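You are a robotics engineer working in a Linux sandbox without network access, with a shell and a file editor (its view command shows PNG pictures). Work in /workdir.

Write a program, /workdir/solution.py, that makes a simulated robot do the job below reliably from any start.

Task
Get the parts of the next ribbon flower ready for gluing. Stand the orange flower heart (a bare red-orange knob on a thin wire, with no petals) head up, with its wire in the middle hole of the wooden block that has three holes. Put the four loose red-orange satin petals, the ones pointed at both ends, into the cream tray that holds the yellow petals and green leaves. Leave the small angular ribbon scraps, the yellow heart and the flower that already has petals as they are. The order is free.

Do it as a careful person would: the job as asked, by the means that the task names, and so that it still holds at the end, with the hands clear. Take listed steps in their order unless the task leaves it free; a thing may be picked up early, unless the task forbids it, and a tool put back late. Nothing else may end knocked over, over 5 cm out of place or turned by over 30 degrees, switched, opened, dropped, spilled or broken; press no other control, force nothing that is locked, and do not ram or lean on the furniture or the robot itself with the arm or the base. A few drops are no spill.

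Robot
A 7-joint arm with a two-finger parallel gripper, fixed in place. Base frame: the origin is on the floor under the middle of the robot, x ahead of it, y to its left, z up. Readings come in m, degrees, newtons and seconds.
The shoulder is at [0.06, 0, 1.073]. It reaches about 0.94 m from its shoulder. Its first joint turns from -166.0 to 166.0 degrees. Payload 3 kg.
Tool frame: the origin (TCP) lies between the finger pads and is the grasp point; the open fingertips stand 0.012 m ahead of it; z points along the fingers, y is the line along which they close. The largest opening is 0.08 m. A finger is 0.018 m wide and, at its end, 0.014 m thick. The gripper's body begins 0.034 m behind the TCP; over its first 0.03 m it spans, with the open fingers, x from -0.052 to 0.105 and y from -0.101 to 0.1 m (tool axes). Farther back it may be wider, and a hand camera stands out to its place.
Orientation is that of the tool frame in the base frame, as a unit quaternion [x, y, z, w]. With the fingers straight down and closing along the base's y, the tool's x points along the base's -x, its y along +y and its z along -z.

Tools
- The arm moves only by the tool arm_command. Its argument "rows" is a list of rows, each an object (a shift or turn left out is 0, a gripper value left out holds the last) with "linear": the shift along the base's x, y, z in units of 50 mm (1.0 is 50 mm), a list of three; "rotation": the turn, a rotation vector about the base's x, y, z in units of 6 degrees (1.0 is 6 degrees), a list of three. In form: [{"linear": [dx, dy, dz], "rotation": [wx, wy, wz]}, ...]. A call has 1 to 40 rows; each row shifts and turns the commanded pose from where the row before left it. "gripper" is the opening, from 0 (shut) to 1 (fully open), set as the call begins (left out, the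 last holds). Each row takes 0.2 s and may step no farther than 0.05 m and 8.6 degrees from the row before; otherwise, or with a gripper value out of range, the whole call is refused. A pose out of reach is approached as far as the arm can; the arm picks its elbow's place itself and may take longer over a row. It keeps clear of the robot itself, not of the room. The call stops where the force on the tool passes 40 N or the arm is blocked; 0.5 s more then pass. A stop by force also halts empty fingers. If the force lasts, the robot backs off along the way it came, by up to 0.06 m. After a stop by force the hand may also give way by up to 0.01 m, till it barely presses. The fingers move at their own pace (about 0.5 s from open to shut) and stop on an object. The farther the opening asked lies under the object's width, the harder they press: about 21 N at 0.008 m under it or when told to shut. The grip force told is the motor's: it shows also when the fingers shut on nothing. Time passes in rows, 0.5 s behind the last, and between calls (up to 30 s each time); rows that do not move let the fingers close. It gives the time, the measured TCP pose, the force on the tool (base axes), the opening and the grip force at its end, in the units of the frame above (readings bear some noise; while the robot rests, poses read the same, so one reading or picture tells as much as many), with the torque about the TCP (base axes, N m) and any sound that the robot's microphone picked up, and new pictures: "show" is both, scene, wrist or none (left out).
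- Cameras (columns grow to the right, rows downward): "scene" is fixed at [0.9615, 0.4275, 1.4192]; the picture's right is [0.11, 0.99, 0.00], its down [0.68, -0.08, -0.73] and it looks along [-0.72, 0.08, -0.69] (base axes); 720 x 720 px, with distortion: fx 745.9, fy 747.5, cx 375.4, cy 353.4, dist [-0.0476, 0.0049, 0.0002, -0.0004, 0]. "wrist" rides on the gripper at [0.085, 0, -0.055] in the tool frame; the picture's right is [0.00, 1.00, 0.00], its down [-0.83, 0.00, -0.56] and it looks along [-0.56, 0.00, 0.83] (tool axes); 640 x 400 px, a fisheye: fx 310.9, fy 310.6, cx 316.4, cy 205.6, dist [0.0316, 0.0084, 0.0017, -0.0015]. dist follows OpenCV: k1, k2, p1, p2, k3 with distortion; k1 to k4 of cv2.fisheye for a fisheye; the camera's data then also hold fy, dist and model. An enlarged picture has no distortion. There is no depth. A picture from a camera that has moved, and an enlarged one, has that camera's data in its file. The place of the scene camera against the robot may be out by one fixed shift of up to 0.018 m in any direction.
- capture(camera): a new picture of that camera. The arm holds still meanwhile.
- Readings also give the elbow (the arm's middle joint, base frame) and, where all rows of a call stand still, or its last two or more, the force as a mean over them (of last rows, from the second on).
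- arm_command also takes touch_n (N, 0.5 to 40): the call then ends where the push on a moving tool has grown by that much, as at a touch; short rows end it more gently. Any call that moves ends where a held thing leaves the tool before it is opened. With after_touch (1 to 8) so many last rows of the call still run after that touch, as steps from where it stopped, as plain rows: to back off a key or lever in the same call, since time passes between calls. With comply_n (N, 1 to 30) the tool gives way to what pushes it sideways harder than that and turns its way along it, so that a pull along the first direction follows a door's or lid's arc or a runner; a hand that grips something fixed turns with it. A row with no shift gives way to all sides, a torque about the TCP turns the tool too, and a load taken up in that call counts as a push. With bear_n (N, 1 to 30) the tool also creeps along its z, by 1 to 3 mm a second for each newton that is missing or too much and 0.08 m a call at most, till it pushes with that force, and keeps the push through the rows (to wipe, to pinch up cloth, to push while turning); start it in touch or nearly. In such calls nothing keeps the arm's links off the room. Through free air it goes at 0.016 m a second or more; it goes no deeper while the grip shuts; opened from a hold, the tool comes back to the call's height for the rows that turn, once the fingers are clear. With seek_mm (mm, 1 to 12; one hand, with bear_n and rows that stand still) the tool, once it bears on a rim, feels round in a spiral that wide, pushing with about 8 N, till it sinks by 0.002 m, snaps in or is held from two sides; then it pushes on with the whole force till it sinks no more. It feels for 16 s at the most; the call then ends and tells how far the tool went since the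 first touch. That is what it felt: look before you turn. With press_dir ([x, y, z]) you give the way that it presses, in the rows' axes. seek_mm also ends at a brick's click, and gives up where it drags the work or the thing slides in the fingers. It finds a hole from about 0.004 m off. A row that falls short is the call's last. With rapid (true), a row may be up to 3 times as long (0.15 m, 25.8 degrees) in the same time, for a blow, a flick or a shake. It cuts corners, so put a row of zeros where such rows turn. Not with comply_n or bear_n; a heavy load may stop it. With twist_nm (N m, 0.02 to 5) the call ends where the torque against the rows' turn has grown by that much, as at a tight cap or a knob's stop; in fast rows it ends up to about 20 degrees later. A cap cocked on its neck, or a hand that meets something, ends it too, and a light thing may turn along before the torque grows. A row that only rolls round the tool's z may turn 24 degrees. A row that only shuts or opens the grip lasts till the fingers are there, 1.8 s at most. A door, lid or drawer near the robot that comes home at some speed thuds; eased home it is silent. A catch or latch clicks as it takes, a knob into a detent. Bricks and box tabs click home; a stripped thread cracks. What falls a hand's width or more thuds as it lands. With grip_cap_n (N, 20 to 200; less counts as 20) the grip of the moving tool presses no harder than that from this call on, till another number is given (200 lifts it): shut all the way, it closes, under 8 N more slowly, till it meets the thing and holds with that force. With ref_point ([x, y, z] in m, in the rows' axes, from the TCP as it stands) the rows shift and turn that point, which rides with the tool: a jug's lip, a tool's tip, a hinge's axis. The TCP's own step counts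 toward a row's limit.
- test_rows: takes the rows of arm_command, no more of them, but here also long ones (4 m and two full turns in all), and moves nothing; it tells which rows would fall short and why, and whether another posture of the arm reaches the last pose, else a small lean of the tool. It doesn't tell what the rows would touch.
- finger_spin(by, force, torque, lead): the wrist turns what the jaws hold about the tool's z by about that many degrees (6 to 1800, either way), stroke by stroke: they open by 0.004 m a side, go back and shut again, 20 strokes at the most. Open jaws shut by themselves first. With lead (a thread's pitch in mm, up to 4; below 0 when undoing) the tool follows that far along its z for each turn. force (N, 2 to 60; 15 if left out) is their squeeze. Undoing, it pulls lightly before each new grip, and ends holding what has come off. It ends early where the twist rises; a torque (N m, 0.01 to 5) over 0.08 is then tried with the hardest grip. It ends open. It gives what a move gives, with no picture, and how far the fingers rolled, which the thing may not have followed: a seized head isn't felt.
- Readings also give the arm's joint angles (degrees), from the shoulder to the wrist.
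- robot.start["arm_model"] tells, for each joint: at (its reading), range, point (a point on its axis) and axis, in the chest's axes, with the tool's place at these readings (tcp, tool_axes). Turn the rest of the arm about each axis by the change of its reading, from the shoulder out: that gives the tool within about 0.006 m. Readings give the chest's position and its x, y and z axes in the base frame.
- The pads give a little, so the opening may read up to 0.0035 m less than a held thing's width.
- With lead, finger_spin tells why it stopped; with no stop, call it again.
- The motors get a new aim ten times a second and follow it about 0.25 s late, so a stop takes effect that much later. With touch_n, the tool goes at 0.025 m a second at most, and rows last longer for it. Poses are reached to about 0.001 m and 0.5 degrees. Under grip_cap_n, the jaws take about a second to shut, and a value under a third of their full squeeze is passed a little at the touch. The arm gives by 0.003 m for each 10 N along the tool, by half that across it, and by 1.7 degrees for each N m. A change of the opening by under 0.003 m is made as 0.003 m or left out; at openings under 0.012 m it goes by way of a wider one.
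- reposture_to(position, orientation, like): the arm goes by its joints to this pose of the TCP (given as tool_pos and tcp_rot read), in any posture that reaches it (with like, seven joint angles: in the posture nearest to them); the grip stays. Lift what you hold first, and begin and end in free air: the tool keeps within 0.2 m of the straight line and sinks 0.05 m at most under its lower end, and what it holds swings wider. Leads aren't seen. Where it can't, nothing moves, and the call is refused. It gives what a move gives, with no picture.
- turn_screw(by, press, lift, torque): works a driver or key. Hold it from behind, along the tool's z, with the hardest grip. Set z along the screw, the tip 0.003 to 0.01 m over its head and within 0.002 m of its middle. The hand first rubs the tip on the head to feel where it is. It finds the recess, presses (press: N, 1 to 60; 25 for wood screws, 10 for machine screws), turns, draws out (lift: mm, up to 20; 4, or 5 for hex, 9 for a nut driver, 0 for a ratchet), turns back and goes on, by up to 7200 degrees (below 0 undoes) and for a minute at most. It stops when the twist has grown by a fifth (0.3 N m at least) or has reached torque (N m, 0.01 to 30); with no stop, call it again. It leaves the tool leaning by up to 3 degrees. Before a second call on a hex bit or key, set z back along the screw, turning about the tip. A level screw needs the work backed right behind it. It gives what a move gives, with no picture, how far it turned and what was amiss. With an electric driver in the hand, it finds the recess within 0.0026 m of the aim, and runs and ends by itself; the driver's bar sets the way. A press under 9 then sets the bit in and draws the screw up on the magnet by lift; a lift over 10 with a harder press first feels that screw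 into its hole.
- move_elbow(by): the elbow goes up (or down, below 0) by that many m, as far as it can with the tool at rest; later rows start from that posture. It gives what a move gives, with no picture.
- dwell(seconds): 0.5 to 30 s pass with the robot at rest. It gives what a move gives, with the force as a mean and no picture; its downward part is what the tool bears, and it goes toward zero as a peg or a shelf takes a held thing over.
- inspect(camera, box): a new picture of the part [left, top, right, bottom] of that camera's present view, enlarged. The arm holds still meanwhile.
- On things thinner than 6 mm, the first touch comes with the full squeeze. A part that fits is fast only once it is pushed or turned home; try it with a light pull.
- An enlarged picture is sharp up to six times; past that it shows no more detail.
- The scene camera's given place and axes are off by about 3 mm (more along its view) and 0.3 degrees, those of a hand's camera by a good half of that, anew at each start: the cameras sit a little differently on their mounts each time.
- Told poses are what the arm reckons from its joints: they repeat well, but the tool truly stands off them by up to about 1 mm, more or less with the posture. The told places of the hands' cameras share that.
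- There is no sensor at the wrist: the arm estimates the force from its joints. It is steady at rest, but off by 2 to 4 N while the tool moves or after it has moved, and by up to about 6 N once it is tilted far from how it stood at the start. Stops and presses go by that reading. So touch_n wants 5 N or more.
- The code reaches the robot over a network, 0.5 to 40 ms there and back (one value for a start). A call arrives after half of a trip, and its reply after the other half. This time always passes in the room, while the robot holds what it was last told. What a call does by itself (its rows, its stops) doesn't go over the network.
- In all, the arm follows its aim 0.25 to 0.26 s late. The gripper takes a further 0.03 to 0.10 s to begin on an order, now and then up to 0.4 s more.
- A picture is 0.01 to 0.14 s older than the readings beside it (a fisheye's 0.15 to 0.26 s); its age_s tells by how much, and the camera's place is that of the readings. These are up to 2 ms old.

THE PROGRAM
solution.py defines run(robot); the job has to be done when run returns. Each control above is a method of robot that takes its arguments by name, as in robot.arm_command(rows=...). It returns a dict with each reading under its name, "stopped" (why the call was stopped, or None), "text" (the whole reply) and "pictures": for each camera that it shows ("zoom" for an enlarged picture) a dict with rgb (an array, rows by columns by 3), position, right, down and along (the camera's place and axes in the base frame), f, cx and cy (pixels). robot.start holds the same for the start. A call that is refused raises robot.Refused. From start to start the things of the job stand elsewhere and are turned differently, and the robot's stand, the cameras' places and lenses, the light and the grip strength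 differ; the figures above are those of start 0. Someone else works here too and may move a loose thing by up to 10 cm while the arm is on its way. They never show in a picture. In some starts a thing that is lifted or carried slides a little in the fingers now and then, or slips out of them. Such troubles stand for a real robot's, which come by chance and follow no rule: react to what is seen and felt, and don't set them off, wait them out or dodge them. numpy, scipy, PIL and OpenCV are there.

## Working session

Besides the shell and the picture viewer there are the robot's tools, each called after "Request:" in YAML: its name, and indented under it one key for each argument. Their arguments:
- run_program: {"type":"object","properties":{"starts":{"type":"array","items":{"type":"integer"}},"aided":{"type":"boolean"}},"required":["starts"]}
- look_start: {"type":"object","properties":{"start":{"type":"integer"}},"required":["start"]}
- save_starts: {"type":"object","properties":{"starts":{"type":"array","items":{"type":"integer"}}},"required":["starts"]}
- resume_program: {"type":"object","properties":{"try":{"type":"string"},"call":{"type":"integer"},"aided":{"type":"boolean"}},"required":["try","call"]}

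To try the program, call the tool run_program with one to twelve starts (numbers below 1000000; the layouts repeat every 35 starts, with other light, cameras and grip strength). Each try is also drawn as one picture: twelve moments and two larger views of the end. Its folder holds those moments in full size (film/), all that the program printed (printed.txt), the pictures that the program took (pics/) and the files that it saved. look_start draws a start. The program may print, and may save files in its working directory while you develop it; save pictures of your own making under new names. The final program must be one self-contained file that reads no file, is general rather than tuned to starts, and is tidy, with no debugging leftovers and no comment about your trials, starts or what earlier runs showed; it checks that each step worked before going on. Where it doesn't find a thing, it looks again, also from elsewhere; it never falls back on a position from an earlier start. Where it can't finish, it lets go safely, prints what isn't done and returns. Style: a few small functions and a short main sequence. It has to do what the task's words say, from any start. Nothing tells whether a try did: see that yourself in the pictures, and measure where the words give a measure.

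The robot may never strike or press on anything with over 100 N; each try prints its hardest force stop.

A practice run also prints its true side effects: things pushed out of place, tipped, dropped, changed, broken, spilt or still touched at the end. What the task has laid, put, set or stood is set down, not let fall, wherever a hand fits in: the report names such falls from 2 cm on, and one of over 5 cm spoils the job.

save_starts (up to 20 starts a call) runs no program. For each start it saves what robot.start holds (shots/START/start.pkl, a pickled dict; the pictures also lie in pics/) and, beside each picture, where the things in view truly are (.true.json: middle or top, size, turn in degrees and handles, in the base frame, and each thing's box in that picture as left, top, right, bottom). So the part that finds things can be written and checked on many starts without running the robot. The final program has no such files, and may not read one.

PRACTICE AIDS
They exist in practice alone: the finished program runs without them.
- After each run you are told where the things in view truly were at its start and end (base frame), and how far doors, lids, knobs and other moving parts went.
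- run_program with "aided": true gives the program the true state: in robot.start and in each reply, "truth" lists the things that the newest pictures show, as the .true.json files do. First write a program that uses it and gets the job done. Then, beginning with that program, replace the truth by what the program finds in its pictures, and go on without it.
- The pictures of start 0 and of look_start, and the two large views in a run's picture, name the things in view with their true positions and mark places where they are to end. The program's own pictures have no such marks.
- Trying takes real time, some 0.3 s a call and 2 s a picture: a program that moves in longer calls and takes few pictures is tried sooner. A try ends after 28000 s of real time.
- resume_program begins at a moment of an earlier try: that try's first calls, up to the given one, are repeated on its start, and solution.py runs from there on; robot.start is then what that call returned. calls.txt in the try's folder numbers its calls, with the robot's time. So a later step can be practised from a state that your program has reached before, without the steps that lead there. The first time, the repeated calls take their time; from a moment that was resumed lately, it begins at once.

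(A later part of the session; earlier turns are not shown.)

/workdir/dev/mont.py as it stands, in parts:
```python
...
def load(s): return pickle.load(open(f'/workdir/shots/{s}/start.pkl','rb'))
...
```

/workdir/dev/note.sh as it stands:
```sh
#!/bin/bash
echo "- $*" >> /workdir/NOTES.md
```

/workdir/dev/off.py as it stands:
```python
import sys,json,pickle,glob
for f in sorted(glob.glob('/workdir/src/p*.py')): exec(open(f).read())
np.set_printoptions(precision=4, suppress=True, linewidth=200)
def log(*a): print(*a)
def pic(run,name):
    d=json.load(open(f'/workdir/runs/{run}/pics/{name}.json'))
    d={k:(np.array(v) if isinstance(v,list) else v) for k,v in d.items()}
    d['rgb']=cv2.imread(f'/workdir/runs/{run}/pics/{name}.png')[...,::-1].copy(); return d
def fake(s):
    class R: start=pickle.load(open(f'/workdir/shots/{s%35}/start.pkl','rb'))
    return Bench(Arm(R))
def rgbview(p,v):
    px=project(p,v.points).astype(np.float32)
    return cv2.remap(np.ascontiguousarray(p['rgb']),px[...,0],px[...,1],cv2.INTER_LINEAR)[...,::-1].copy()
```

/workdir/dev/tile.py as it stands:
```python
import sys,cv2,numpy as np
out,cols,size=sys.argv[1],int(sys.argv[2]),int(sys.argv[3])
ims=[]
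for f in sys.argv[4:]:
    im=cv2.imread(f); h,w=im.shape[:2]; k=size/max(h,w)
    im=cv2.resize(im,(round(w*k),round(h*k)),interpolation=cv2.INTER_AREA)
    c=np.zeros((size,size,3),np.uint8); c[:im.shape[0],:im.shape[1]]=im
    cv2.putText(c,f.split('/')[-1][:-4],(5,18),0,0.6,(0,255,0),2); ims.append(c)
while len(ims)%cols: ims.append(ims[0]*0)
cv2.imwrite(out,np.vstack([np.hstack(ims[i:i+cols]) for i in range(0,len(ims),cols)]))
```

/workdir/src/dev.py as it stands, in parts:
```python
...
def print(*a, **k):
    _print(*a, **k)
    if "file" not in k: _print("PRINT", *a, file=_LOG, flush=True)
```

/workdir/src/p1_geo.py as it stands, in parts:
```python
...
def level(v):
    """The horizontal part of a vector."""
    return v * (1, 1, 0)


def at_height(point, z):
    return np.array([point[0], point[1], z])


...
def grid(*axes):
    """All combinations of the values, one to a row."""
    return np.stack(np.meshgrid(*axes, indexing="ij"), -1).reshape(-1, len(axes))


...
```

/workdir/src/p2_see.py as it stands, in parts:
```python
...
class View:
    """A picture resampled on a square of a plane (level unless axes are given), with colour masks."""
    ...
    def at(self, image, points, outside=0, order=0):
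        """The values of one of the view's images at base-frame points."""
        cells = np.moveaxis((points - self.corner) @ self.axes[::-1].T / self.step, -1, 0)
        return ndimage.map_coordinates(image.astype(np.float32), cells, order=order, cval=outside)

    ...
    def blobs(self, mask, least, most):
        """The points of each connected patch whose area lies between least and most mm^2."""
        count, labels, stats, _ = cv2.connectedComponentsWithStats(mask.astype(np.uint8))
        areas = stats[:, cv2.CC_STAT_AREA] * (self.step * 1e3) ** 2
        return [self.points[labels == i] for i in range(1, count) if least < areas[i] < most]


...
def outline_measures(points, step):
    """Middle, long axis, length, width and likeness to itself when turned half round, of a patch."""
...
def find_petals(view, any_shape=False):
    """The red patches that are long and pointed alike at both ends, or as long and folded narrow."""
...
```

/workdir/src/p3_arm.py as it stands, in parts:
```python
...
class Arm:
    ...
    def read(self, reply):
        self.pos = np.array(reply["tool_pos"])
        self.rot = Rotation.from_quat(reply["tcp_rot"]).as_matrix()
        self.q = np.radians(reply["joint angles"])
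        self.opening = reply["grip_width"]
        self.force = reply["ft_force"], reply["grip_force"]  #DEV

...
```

View /tmp/t.png

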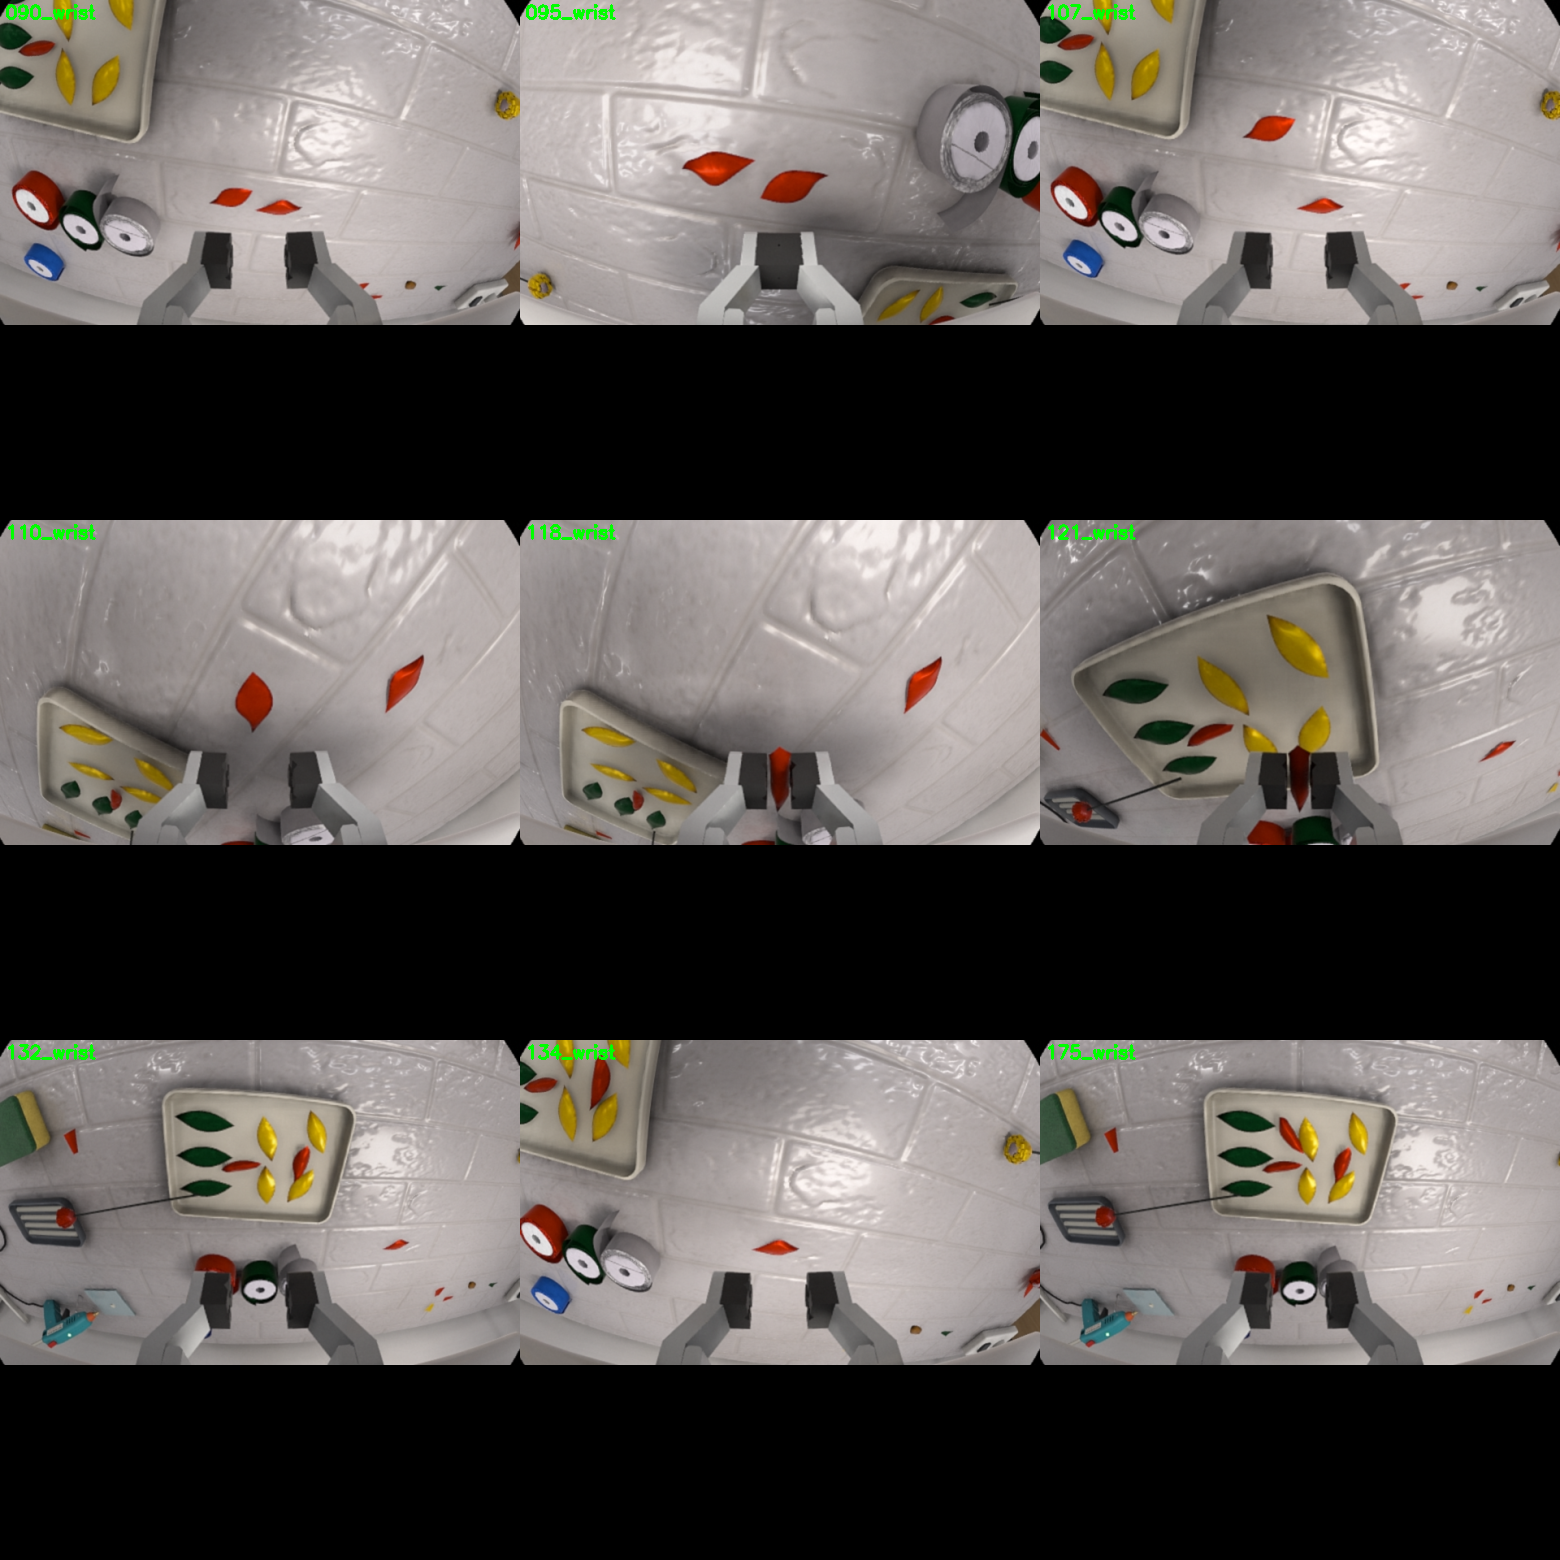

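```bash
cd /workdir && sed -i 's/c=np.zeros((size,size,3),np.uint8)/c=np.zeros((im.shape[0] if all("wrist" in g for g in sys.argv[4:]) else size,size,3),np.uint8)/' dev/tile.py; P=runs/031_start152/pics; python3 dev/tile.py /tmp/t.png 3 480 $P/020_wrist.png $P/024_wrist.png $P/030_wrist.png $P/033_wrist.png $P/043_wrist.png $P/045_wrist.png $P/066_wrist.png $P/072_wrist.png $P/074_wrist.png $P/088_wrist.png
```

```text
(no output)
```

View /tmp/t.png

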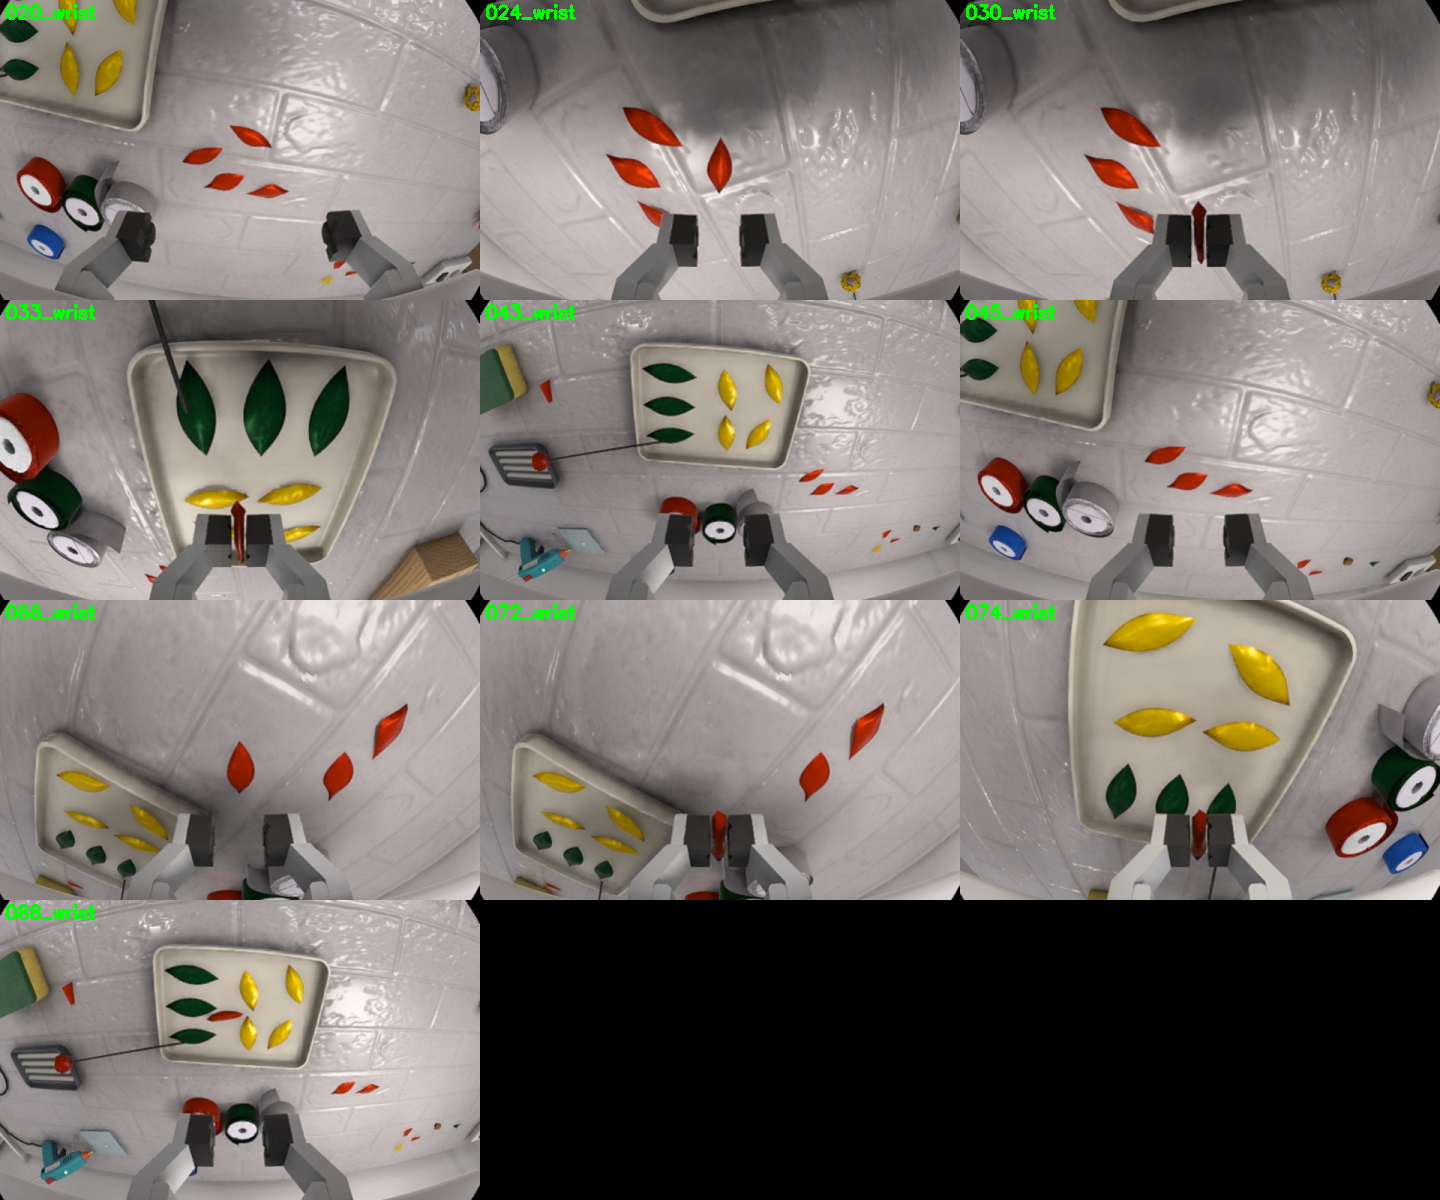

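```bash
cd /workdir && cp solution.py /tmp/final_031.py && cat > solution.py <<'EOF'
import numpy as np
def run(robot):
    r = robot.start
    def show(tag, r):
        print(tag, r["t"], np.round(r["tool_pos"],4), r["grip_width"], r["grip_force"], np.round(r["ft_force"],1))
        robot.inspect(camera="wrist", box=[216, 200, 416, 400])
    show("start", r)
    o = r["grip_width"]
    for w in (o+0.0035, o+0.007, o+0.0105, 0.022):
        r = robot.arm_command(rows=[{}]*2, gripper=w/0.08, grip_cap_n=20)
        show("open", r)
    r = robot.arm_command(rows=[{"linear":[0,0,0.2]}]*4+[{}], grip_cap_n=20)
    show("up", r)
EOF
```

```text
(no output)
```

Request:
resume_program:
  try: "031_start152"
  call: 28

```text
start 152: the program ran to its end; ended at 56 s after 11 calls; force stops 0; side effects: none; picture: runs/032_start152/film.png
truly, at the start (base frame, m): flower heart middle [0.704, 0.426, 0.781], turned 37.0 degrees; centre flower stand hole top [0.255, 0.509, 0.772], turned 45.0 degrees; ribbon petal middle [0.549, 0.654, 0.761], its own corners [[0.561, 0.658, 0.76], [0.543, 0.662, 0.761], [0.538, 0.652, 0.761], [0.557, 0.646, 0.761]], 100% lying open; petal tray top [0.571, 0.5, 0.764], turned 40.0 degrees; ribbon petal middle [0.524, 0.721, 0.762], its own corners [[0.513, 0.717, 0.762], [0.52, 0.713, 0.762], [0.543, 0.712, 0.76], [0.514, 0.734, 0.76]], 100% lying open; ribbon petal middle [0.505, 0.662, 0.762], its own corners [[0.496, 0.67, 0.761], [0.503, 0.652, 0.762], [0.513, 0.658, 0.761], [0.507, 0.672, 0.761]], 100% lying open; ribbon petal middle [0.551, 0.688, 0.761], its own corners [[0.56, 0.694, 0.762], [0.546, 0.699, 0.761], [0.539, 0.684, 0.76], [0.552, 0.679, 0.76]], 100% lying open; flower stand middle [0.255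, 0.509, 0.785], turned 45.0 degrees; ribbon petal middle [0.511, 0.521, 0.766], its own corners [[0.515, 0.511, 0.765], [0.522, 0.53, 0.765], [0.511, 0.535, 0.765], [0.501, 0.513, 0.764]], 100% lying open; ribbon petal middle [0.549, 0.493, 0.766], its own corners [[0.55, 0.507, 0.765], [0.537, 0.487, 0.765], [0.547, 0.48, 0.765], [0.559, 0.496, 0.765]], 100% lying open; ribbon leaf middle [0.575, 0.44, 0.766], its own corners [[0.588, 0.431, 0.764], [0.573, 0.456, 0.765], [0.561, 0.448, 0.767], [0.577, 0.423, 0.765]], 100% lying open; petal tray middle [0.571, 0.5, 0.768], turned 40.0 degrees; ribbon leaf middle [0.602, 0.462, 0.766], its own corners [[0.617, 0.455, 0.765], [0.598, 0.479, 0.765], [0.586, 0.469, 0.765], [0.605, 0.446, 0.765]], 100% lying open; ribbon petal middle [0.56, 0.553, 0.766], its own corners [[0.566, 0.563, 0.766], [0.546, 0.557, 0.765], [0.55, 0.545, 0.765], [0.573, 0.55, 0.764]], 100% lying open; ribbon petal middle [0.584, 0.528, 0.766], its own corners [[0.584, 0.517, 0.766], [0.597, 0.533, 0.765], [0.588, 0.541, 0.765], [0.571, 0.523, 0.765]], 100% lying open; ribbon leaf middle [0.629, 0.484, 0.766], its own corners [[0.644, 0.479, 0.765], [0.623, 0.5, 0.765], [0.613, 0.489, 0.765], [0.635, 0.469, 0.765]], 100% lying open
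truly, at the end (base frame, m): flower heart middle [0.704, 0.426, 0.781], turned 37.0 degrees; centre flower stand hole top [0.255, 0.509, 0.772], turned 45.0 degrees; ribbon petal middle [0.549, 0.654, 0.761], its own corners [[0.561, 0.658, 0.76], [0.543, 0.662, 0.761], [0.538, 0.652, 0.761], [0.557, 0.646, 0.761]], 100% lying open; petal tray top [0.571, 0.5, 0.764], turned 40.0 degrees; ribbon petal middle [0.524, 0.721, 0.762], its own corners [[0.513, 0.717, 0.762], [0.52, 0.713, 0.762], [0.543, 0.712, 0.76], [0.514, 0.734, 0.76]], 100% lying open; ribbon petal middle [0.599, 0.476, 0.768], its own corners [[0.6, 0.488, 0.77], [0.598, 0.469, 0.773], [0.595, 0.47, 0.768], [0.596, 0.485, 0.766]], 72% lying open; ribbon petal middle [0.551, 0.688, 0.761], its own corners [[0.56, 0.694, 0.762], [0.546, 0.699, 0.761], [0.539, 0.684, 0.76], [0.552, 0.679, 0.76]], 100% lying open; petal tray middle [0.571, 0.5, 0.768], turned 40.0 degrees; ribbon petal middle [0.584, 0.528, 0.766], its own corners [[0.584, 0.517, 0.766], [0.597, 0.533, 0.765], [0.588, 0.541, 0.765], [0.571, 0.523, 0.765]], 100% lying open; ribbon leaf middle [0.601, 0.462, 0.766], its own corners [[0.617, 0.455, 0.765], [0.598, 0.478, 0.765], [0.586, 0.468, 0.765], [0.605, 0.445, 0.765]], 100% lying open; ribbon leaf middle [0.629, 0.484, 0.766], its own corners [[0.644, 0.479, 0.765], [0.623, 0.5, 0.765], [0.613, 0.489, 0.765], [0.635, 0.469, 0.765]], 100% lying open; ribbon petal middle [0.549, 0.493, 0.766], its own corners [[0.55, 0.507, 0.765], [0.537, 0.487, 0.765], [0.547, 0.48, 0.765], [0.559, 0.496, 0.765]], 100% lying open; ribbon leaf middle [0.575, 0.44, 0.766], its own corners [[0.588, 0.431, 0.764], [0.573, 0.456, 0.765], [0.561, 0.448, 0.767], [0.577, 0.423, 0.765]], 100% lying open; ribbon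 petal middle [0.56, 0.553, 0.766], its own corners [[0.566, 0.563, 0.766], [0.546, 0.557, 0.765], [0.55, 0.545, 0.765], [0.573, 0.55, 0.764]], 100% lying open; ribbon petal middle [0.511, 0.521, 0.766], its own corners [[0.515, 0.511, 0.765], [0.522, 0.53, 0.765], [0.511, 0.535, 0.765], [0.501, 0.513, 0.764]], 100% lying open; ribbon roll middle [0.721, 0.571, 0.772], turned -45.0 degrees
start 50.9 [0.5906 0.4967 0.7812] 0.0065 0.0 [1.3 0.1 1.9]
open 51.9 [0.5906 0.4967 0.7812] 0.0104 0.0 [1.3 0.1 1.9]
open 52.8 [0.5906 0.4967 0.7812] 0.0133 0.2 [1.4 0.1 1.9]
open 53.8 [0.5906 0.4967 0.7812] 0.0173 0.0 [1.4 0.1 2. ]
open 54.9 [0.5906 0.4967 0.7812] 0.0223 0.1 [1.3 0.1 1.9]
up 56.5 [0.5903 0.4968 0.8214] 0.0223 0.0 [ 1.3 -0.8  1. ]
```

```bash
cd /workdir && ls runs/032_start152/pics | grep png; python3 dev/tile.py /tmp/t.png 6 260 runs/032_start152/pics/*zoom.png; sed -n 26,36p runs/031_start152/calls.txt; cat runs/032_start152/calls.txt | tail -13
```

```text
037_zoom.png
039_zoom.png
041_zoom.png
044_zoom.png
046_zoom.png
048_zoom.png
26 48.2 s arm_command
27 48.2 s capture
28 50.9 s arm_command
29 51.8 s arm_command
30 52.8 s arm_command
31 53.7 s arm_command
32 54.6 s arm_command
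33 55.9 s arm_command
34 61.0 s arm_command
35 61.1 s capture
36 64.2 s arm_command
27 48.2 s capture
28 50.9 s arm_command
29 50.9 s inspect
30 51.9 s arm_command
31 51.9 s inspect
32 52.8 s arm_command
33 52.9 s inspect
34 53.8 s arm_command
35 53.8 s inspect
36 54.9 s arm_command
37 54.9 s inspect
38 56.5 s arm_command
39 56.5 s inspect
```

View /tmp/t.png

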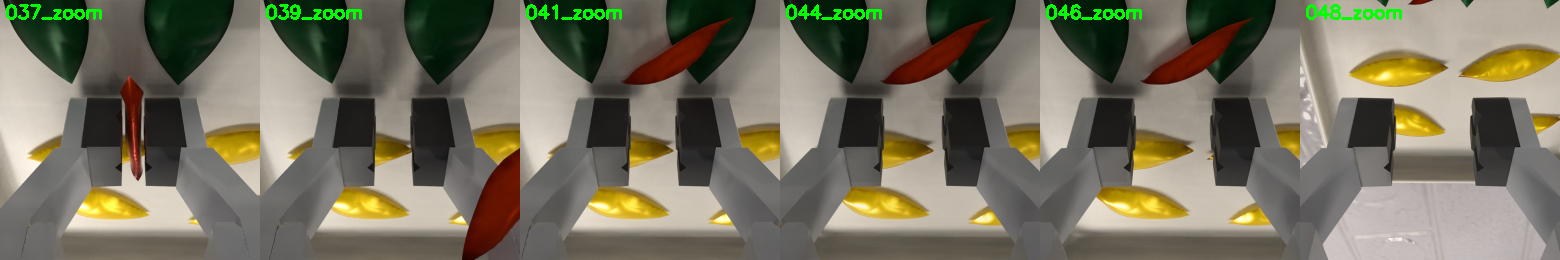

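```bash
cd /workdir && cp /tmp/final_031.py solution.py && dev/note.sh "run 032 (resume 031_start152 call 28): narrow petal held at 6.5mm springs out at FIRST opening step (pic 039)"; cat > dev/holds.py <<'EOF'
import sys,glob,cv2,numpy as np
rows=[]
for run in sorted(sum([glob.glob(f'/workdir/runs/{r}_start*') for r in sys.argv[1:]],[])):
    crops=[];last=False
    for f in sorted(glob.glob(run+'/pics/*wrist.png')):
        im=cv2.imread(f); import json; d=json.load(open(f[:-4]+'.json')); cx=int(d['cx'])
        c=im[262:362,cx-30:cx+34]
        g=c[30:80,24:40].astype(float)+6
        side=c[45:75,[4,5,6,7,8,9,54,55,56,57,58,59]].astype(float)
        red=(np.log(g[...,2]/g[...,1])>0.6).mean()
        held=red>0.15
        if held and not last: crops.append(c)
        last=held
    crops=(crops+[np.zeros((100,64,3),np.uint8)]*4)[:4]
    r=np.hstack(crops); r=cv2.resize(r,None,fx=1.5,fy=1.5,interpolation=cv2.INTER_CUBIC)
    cv2.putText(r,run.split('start')[-1],(2,14),0,0.5,(0,255,0),2); rows.append(r)
while len(rows)%4: rows.append(rows[0]*0)
cv2.imwrite('/tmp/t.png',np.vstack([np.hstack(rows[i:i+4]) for i in range(0,len(rows),4)]))
EOF
python3 dev/holds.py 029 030 031 022; grep -n "log(" src/p5_petals.py; grep -h "pinch\|holds" runs/029_start1{16,29}/log.txt | head -20
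```

```text
10:    log("areas", [round(len(p) * view.step ** 2 * 1e6) for p in patches])  #DEV
92:            log("slide", petal.centre, "by", shifts[i], "lean %.0f" % np.degrees(np.arccos(-rot[2, 2])), "least %.4f" % least[i], "cost %.3f" % cost[i])  #DEV
135:    log("held %.2f" % share)  #DEV
159:    log("down", (arm.pos - pos) * 1e3, "width %.4f" % width, arm.opening)  #DEV
162:    log("hold", arm.opening, arm.force)  #DEV
192:            log("spot", pos, "cost %.2f" % cost)  #DEV
202:    log("tray unmoved", len(marks), share)  #DEV
233:            log("in tray", count)  #DEV
```

View /tmp/t.png

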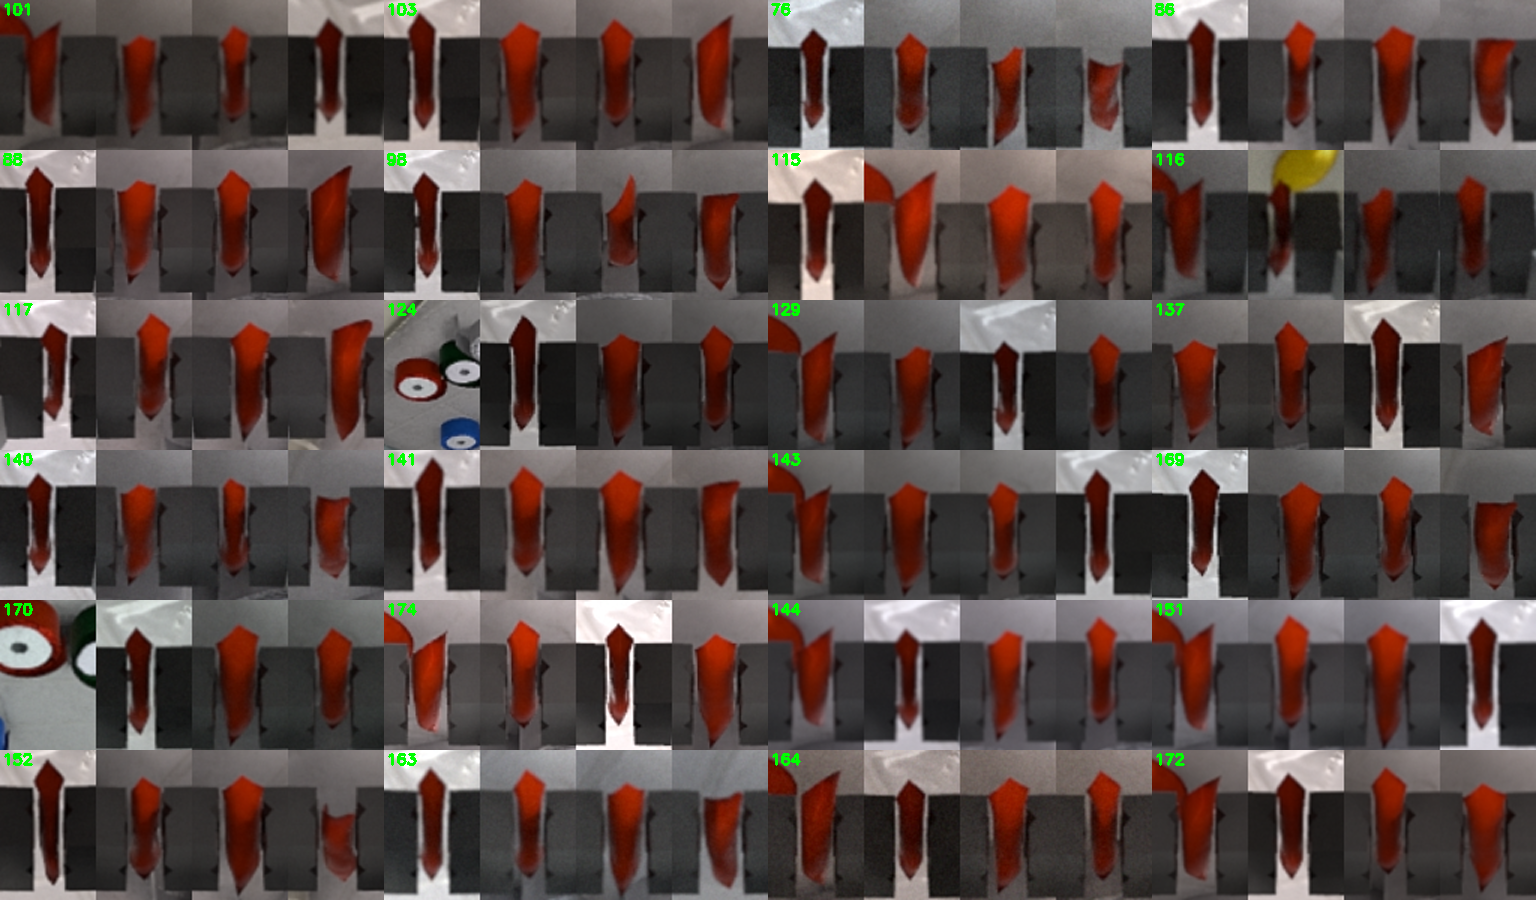

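```bash
cd /workdir && for r in runs/029_start*; do grep -h "^down\|^hold " $r/log.txt | paste - - | awk '{for(i=1;i<=NF;i++) if($i=="width") w=$(i+1); else if($i=="hold") h=$(i+1); printf "%s->%s  ", w, h}'; echo; done; grep -h "^down\|^hold " runs/029_start116/log.txt; ls runs | grep "01[2-7]"
```

```text
0.0139->0.0066  0.0191->0.0099  0.0195->0.0099  0.0156->0.0076  
0.0180->0.009  0.0130->0.0058  0.0185->0.0083  0.0149->0.0074  
0.0134->0.0059  0.0154->0.0082  0.0189->0.008  0.0186->0.0084  
0.0141->0.0061  0.0194->0.0094  0.0157->0.0068  0.0190->0.0094  
0.0186->0.008  0.0189->0.0092  0.0136->0.0063  0.0155->0.0063  
0.0194->0.0092  0.0160->0.007  0.0139->0.0067  0.0191->0.0085  
down [-0.0276 -0.649  -1.8   ] width 0.0180 0.025
hold 0.009 ([-0.8, 1.9, 0.2], 0.0)
down [ 0.8442  0.2219 -1.7   ] width 0.0130 0.0189
hold 0.0058 ([0.8, 1.8, 0.2], 0.1)
down [-0.2773 -1.0367 -0.9   ] width 0.0185 0.0254
hold 0.0083 ([-0.4, 2.5, -0.6], 0.1)
down [ 0.0412 -0.1535 -1.8   ] width 0.0149 0.0194
hold 0.0074 ([-0.5, 1.5, 1.3], 0.0)
012_start0
013_start7
014_start0
014_start13
014_start7
015_start1
015_start10
015_start19
015_start3
015_start4
016_start19
017_start19
```

```bash
cd /workdir && for r in runs/012_start0 runs/014_start*; do echo == $r; ls $r | tr '\n' ' '; cat $r/printed.txt $r/log.txt 2>/dev/null | grep -i "down\|hold\|held\|again\|caught\|in tray\|width" | cut -c1-110 | head -32; done
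```

```text
== runs/012_start0
calls.txt film film.png pics printed.txt solution.py == runs/014_start0
calls.txt film film.png log.txt pics printed.txt solution.py in tray 0
down [0.6448 0.2644 0.    ] width 0.0133 0.0198
held 0.56
held 0.62
in tray 1
down [1.1534 0.4392 0.7   ] width 0.0190 0.0246
held 0.89
held 0.88
in tray 2
down [0.0592 0.2798 0.1   ] width 0.0155 0.0216
held 0.81
held 0.75
in tray 3
down [ 0.3128 -0.393   0.    ] width 0.0187 0.0249
held 0.84
held 0.87
in tray 4
in tray 4
== runs/014_start13
calls.txt film film.png log.txt pics printed.txt solution.py Looking again: the petal was not caught
Looking again: no loose petal is to be seen
Looking again: no loose petal is to be seen
Looking again: the heart is no longer where it was
Looking again: the heart is no longer where it was
Looking again: the heart is no longer where it was
Looking again: the heart is no longer where it was
Looking again: the wire was not caught
Looking again: the heart is no longer where it was
Looking again: the heart is no longer where it was
Looking again: no loose petal is to be seen
Looking again: no loose petal is to be seen
in tray 0
down [-0.4672 -0.1567 -0.7   ] width 0.0190 0.0231
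held 0.93
held 0.00
in tray 0
down [-0.4608  0.2634 -1.    ] width 0.0194 0.0255
held 0.82
held 0.88
in tray 1
down [ 0.5128 -0.4781 -0.5   ] width 0.0158 0.0224
held 0.00
PRINT Looking again: the petal was not caught
in tray 1
down [ 0.0249  0.002  -0.6   ] width 0.0135 0.0192
held 0.07
held 0.03
in tray 1
down [ 0.6288  0.6367 -0.4   ] width 0.0108 0.0164
held 0.70
held 0.70
== runs/014_start7
calls.txt film film.png log.txt pics printed.txt solution.py Looking again: no petal can be reached where it lies
Looking again: the petal was not caught
Looking again: no petal can be reached where it lies
Looking again: the wire was not caught
Looking again: there is no room to lay the heart down
Looking again: there is no room to lay the heart down
Looking again: no petal can be reached where it lies
Looking again: no petal can be reached where it lies
in tray 0
down [ 0.036  -0.2305 -1.    ] width 0.0137 0.0191
held 0.55
held 0.60
in tray 1
PRINT Looking again: no petal can be reached where it lies
in tray 1
down [ 0.355  -0.8037 -0.2   ] width 0.0157 0.022
held 0.00
PRINT Looking again: the petal was not caught
in tray 1
PRINT Looking again: no petal can be reached where it lies
in tray 1
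PRINT Looking again: the wire was not caught
PRINT Looking again: there is no room to lay the heart down
PRINT Looking again: there is no room to lay the heart down
in tray 1
down [ 0.3882 -0.1308 -1.2   ] width 0.0132 0.0187
held 0.64
held 0.72
in tray 2
PRINT Looking again: no petal can be reached where it lies
in tray 2
PRINT Looking again: no petal can be reached where it lies
```

```bash
cd /workdir && cat > dev/jumps.py <<'EOF'
import sys; ARGS=sys.argv[1:]
exec(open('/workdir/dev/off.py').read())
import os
def tool(p):
    cam=np.array([[0,1,0],[-0.83,0,-0.56],[-0.56,0,0.83]]); cam=cam/np.linalg.norm(cam,axis=1)[:,None]
    R=np.array([p['right'],p['down'],p['along']]).T@cam
    return p['position']-R@(0.085,0,-0.055),R
out=[]
for run in sorted(sum([glob.glob(f'/workdir/runs/{r}_start*') for r in ARGS],[])):
    run=os.path.basename(run); names=[os.path.basename(f)[:-4] for f in sorted(glob.glob(f'/workdir/runs/{run}/pics/*wrist.png'))]
    prev=None; line=[]; width=None; lastfree=None
    for n in names:
        p=pic(run,n); pos,R=tool(p)
        b=pos+R[:,2]*0.011; v=View(p,b,0.025,0.0005,R[:,:2].T)
        gap=b+grid(np.linspace(-0.01,0.01,21),np.linspace(-0.002,0.002,9),[0])@R.T
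        held=v.at(v.warm>0.45,gap).mean()>0.4 and pos[2]<0.84
        if held and prev is None and lastfree is not None:
            q,qpos=lastfree; ps=find_petals(View(q,at_height(qpos,0.762),0.04,0.0003),True)
            ps=sorted(ps,key=lambda t:np.linalg.norm(level(t.centre-qpos)))
            width=outline_measures(ps[0].points,0.0003)[3] if ps else 0
        if prev is not None and not held:
            w=View(p,at_height(prev[0],0.767),0.1,0.0005)
            bl=w.blobs(w.seen&(w.warm>0.55),60,3000)
            d=[(np.linalg.norm(level(x.mean(0)-prev[0])),x) for x in bl]
            if d:
                dist,x=min(d,key=lambda t:t[0]); ax=outline_measures(x,0.0005)[1]
                line.append((width*1e3,dist*1e3,np.degrees(np.arccos(min(1,abs(ax@prev[1][:,0]))))))
            else: line.append((width*1e3,999,0))
        prev=(pos,R) if held else None
        if not held: lastfree=(p,pos)
    out+=line
    print(run,'  '.join('w%.0f d%.0f a%.0f'%t+('*' if t[1]>7 else ' ') for t in sorted(line)))
out=np.array(out)
for lo,hi in ((0,14.7),(14.7,17),(17,30)):
    s=out[(out[:,0]>lo)&(out[:,0]<=hi)]; print(lo,hi,len(s),'d>5:',(s[:,1]>5).sum(),'d>10:',(s[:,1]>10).sum(),'median',np.median(s[:,1]))
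EOF
python3 dev/jumps.py 018 019 021 022 025 026 029 030 031 | awk '/\*/ || !/start/'
```

```text
018_start42 w6 d71 a31*  w15 d0 a8   w16 d3 a12   w19 d4 a10   w20 d2 a10 
018_start44 w14 d4 a2   w15 d2 a0   w19 d9 a19*  w19 d1 a3 
018_start47 w14 d1 a2   w16 d2 a10   w19 d13 a64*  w20 d3 a1 
018_start48 w13 d102 a68*  w15 d6 a13   w16 d5 a9   w19 d3 a7   w19 d4 a11 
019_start67 w13 d3 a11   w15 d3 a3   w18 d4 a7   w19 d8 a14*
019_start81 w14 d2 a8   w16 d8 a7*  w19 d10 a2*  w19 d3 a2 
019_start83 w11 d99 a58*  w14 d3 a10   w16 d2 a7   w19 d3 a3   w19 d1 a4 
021_start118 w11 d102 a31*  w14 d3 a2   w16 d1 a4   w19 d3 a7   w19 d2 a0 
021_start77 w15 d2 a3   w16 d2 a8   w19 d9 a41*  w20 d4 a7   w33 d999 a0*
022_start98 w14 d3 a2   w15 d9 a21*  w19 d3 a14   w19 d5 a5 
026_start90 w13 d3 a1   w15 d5 a2   w19 d4 a1   w19 d14 a15*
029_start117 w13 d3 a3   w16 d4 a3   w19 d12 a15*  w19 d3 a7 
029_start137 w14 d2 a5   w16 d2 a5   w19 d10 a13*  w20 d3 a8 
030_start141 w14 d3 a7   w16 d4 a0   w19 d4 a5   w19 d8 a2*
030_start143 w14 d1 a6   w16 d7 a1*  w19 d9 a6*  w19 d4 a14 
030_start169 w14 d0 a1   w16 d3 a1   w20 d1 a4   w20 d9 a9*
030_start174 w14 d4 a7   w16 d3 a6   w19 d3 a3   w20 d13 a24*
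031_start152 w14 d999 a0*  w16 d4 a2   w19 d5 a5   w20 d2 a8 
0 14.7 52 d>5: 6 d>10: 5 median 2.540066878556969
14.7 17 55 d>5: 12 d>10: 0 median 2.9915063924143954
17 30 106 d>5: 23 d>10: 6 median 3.196851920508345
```

```bash
cd /workdir && cat > /tmp/test_hold.py <<'EOF'
import numpy as np
HOLD = @H@
def run(robot):
    r = robot.start
    def show(tag, r, pic=True):
        print(tag, r["t"], np.round(r["tool_pos"],4), r["grip_width"], r["grip_force"], np.round(r["ft_force"],1), r["stopped"])
        if pic: robot.inspect(camera="wrist", box=[256, 250, 376, 370])
    show("start", r)
    r = robot.arm_command(rows=[{}]*2, gripper=HOLD/0.08, grip_cap_n=20); show("shut", r)
    r = robot.arm_command(rows=[{"linear":[0,0,0.2]}]*4+[{}], grip_cap_n=20); show("up", r)
    r = robot.arm_command(rows=[{"linear":[0.5,0,0]}]*2+[{"linear":[-0.5,0,0]}]*2+[{"rotation":[0,0,1]}]*5+[{"rotation":[0,0,-1]}]*5+[{}], grip_cap_n=20); show("moved", r)
    r = robot.arm_command(rows=[{"linear":[0,0,-0.09]}]*8+[{}], grip_cap_n=20); show("down", r, False)
    o = r["grip_width"]
    for w in (o+0.0035, o+0.007):
        r = robot.arm_command(rows=[{}]*2, gripper=w/0.08, grip_cap_n=20)
        show("open", r)
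EOF
sed 's/@H@/0.0068/' /tmp/test_hold.py > solution.py; sed -n 18,25p runs/031_start152/calls.txt
```

```text
18 32.3 s arm_command
19 36.6 s arm_command
20 36.6 s capture
21 37.5 s arm_command
22 40.5 s arm_command
23 43.1 s arm_command
24 44.6 s arm_command
25 44.6 s capture
```

Request:
resume_program:
  try: "031_start152"
  call: 22

```text
start 152: the program ran to its end; ended at 50 s after 12 calls; force stops 0; side effects: none; picture: runs/033_start152/film.png
truly, at the start (base frame, m): flower heart middle [0.704, 0.426, 0.781], turned 37.0 degrees; centre flower stand hole top [0.255, 0.509, 0.772], turned 45.0 degrees; ribbon petal middle [0.549, 0.654, 0.761], its own corners [[0.561, 0.658, 0.76], [0.543, 0.662, 0.761], [0.538, 0.652, 0.761], [0.557, 0.646, 0.761]], 100% lying open; petal tray top [0.571, 0.5, 0.764], turned 40.0 degrees; ribbon petal middle [0.524, 0.721, 0.762], its own corners [[0.513, 0.717, 0.762], [0.52, 0.713, 0.762], [0.543, 0.712, 0.76], [0.514, 0.734, 0.76]], 100% lying open; ribbon petal middle [0.505, 0.662, 0.762], its own corners [[0.496, 0.67, 0.761], [0.503, 0.652, 0.762], [0.513, 0.658, 0.761], [0.507, 0.672, 0.761]], 100% lying open; ribbon petal middle [0.551, 0.688, 0.761], its own corners [[0.56, 0.694, 0.762], [0.546, 0.699, 0.761], [0.539, 0.684, 0.76], [0.552, 0.679, 0.76]], 100% lying open; flower stand middle [0.255, 0.509, 0.785], turned 45.0 degrees; ribbon petal middle [0.511, 0.521, 0.766], its own corners [[0.515, 0.511, 0.765], [0.522, 0.53, 0.765], [0.511, 0.535, 0.765], [0.501, 0.513, 0.764]], 100% lying open; ribbon petal middle [0.549, 0.493, 0.766], its own corners [[0.55, 0.507, 0.765], [0.537, 0.487, 0.765], [0.547, 0.48, 0.765], [0.559, 0.496, 0.765]], 100% lying open; ribbon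 leaf middle [0.575, 0.44, 0.766], its own corners [[0.588, 0.431, 0.764], [0.573, 0.456, 0.765], [0.561, 0.448, 0.767], [0.577, 0.423, 0.765]], 100% lying open; petal tray middle [0.571, 0.5, 0.768], turned 40.0 degrees; ribbon leaf middle [0.602, 0.462, 0.766], its own corners [[0.617, 0.455, 0.765], [0.598, 0.479, 0.765], [0.586, 0.469, 0.765], [0.605, 0.446, 0.765]], 100% lying open; ribbon petal middle [0.56, 0.553, 0.766], its own corners [[0.566, 0.563, 0.766], [0.546, 0.557, 0.765], [0.55, 0.545, 0.765], [0.573, 0.55, 0.764]], 100% lying open; ribbon petal middle [0.584, 0.528, 0.766], its own corners [[0.584, 0.517, 0.766], [0.597, 0.533, 0.765], [0.588, 0.541, 0.765], [0.571, 0.523, 0.765]], 100% lying open; ribbon leaf middle [0.629, 0.484, 0.766], its own corners [[0.644, 0.479, 0.765], [0.623, 0.5, 0.765], [0.613, 0.489, 0.765], [0.635, 0.469, 0.765]], 100% lying open
truly, at the end (base frame, m): flower heart middle [0.704, 0.426, 0.781], turned 37.0 degrees; centre flower stand hole top [0.255, 0.509, 0.772], turned 45.0 degrees; ribbon petal middle [0.549, 0.654, 0.761], its own corners [[0.561, 0.658, 0.76], [0.543, 0.662, 0.761], [0.538, 0.652, 0.761], [0.557, 0.646, 0.761]], 100% lying open; ribbon petal middle [0.524, 0.721, 0.762], its own corners [[0.513, 0.717, 0.762], [0.52, 0.713, 0.762], [0.543, 0.712, 0.76], [0.514, 0.734, 0.76]], 100% lying open; ribbon petal middle [0.513, 0.661, 0.763], its own corners [[0.521, 0.654, 0.766], [0.508, 0.667, 0.766], [0.51, 0.668, 0.761], [0.521, 0.657, 0.762]], 69% lying open; ribbon petal middle [0.551, 0.688, 0.761], its own corners [[0.56, 0.694, 0.762], [0.546, 0.699, 0.761], [0.539, 0.684, 0.76], [0.552, 0.679, 0.76]], 100% lying open; ribbon petal middle [0.56, 0.553, 0.766], its own corners [[0.566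, 0.563, 0.766], [0.546, 0.557, 0.765], [0.55, 0.545, 0.765], [0.573, 0.55, 0.764]], 100% lying open; ribbon roll middle [0.649, 0.656, 0.772], turned -45.0 degrees; ribbon end middle [0.653, 0.65, 0.772], its own corners [[0.625, 0.669, 0.76], [0.618, 0.614, 0.76], [0.614, 0.615, 0.785], [0.625, 0.669, 0.785]], 16% lying open; ribbon petal middle [0.511, 0.521, 0.766], its own corners [[0.515, 0.511, 0.765], [0.522, 0.53, 0.765], [0.511, 0.535, 0.765], [0.501, 0.513, 0.764]], 100% lying open; petal tray middle [0.571, 0.5, 0.768], turned 40.0 degrees; ribbon roll middle [0.691, 0.624, 0.772], turned -45.0 degrees; ribbon end middle [0.696, 0.625, 0.772], its own corners [[0.713, 0.614, 0.76], [0.721, 0.647, 0.76], [0.721, 0.647, 0.785], [0.713, 0.614, 0.785]], 15% lying open; ribbon leaf middle [0.575, 0.44, 0.766], its own corners [[0.588, 0.431, 0.764], [0.573, 0.456, 0.765], [0.561, 0.448, 0.767], [0.577, 0.423, 0.765]], 100% lying open; ribbon offcut middle [0.513, 0.923, 0.761], its own corners [[0.496, 0.918, 0.762], [0.516, 0.908, 0.762], [0.524, 0.932, 0.761], [0.516, 0.936, 0.761]], 100% lying open; flower heart middle [0.225, 0.787, 0.766], turned 45.0 degrees
start 40.5 [0.5052 0.6629 0.7726] 0.0187 0.0 [0.3 0.3 5.1] None
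shut 42.8 [0.5052 0.6628 0.7726] 0.0076 0.4 [ 2.  -0.6  3.5] None
up 44.9 [0.5054 0.6626 0.8112] 0.0058 0.1 [ 2.  -1.2  1.6] None
moved 45.7 [0.5204 0.6611 0.8118] 0.0058 0.1 [ 2.2 -0.2  0. ] None
down 47.7 [0.5189 0.6594 0.7846] 0.0058 0.1 [0.8 0.5 1.3] None
open 49.1 [0.5189 0.6593 0.7845] 0.0101 0.1 [0.7 0.5 1.3] None
open 50.0 [0.5189 0.6593 0.7845] 0.013 0.0 [0.7 0.3 1.3] None
```

```bash
cd /workdir && sed 's/@H@/0.0085/' /tmp/test_hold.py > solution.py
```

```text
(no output)
```

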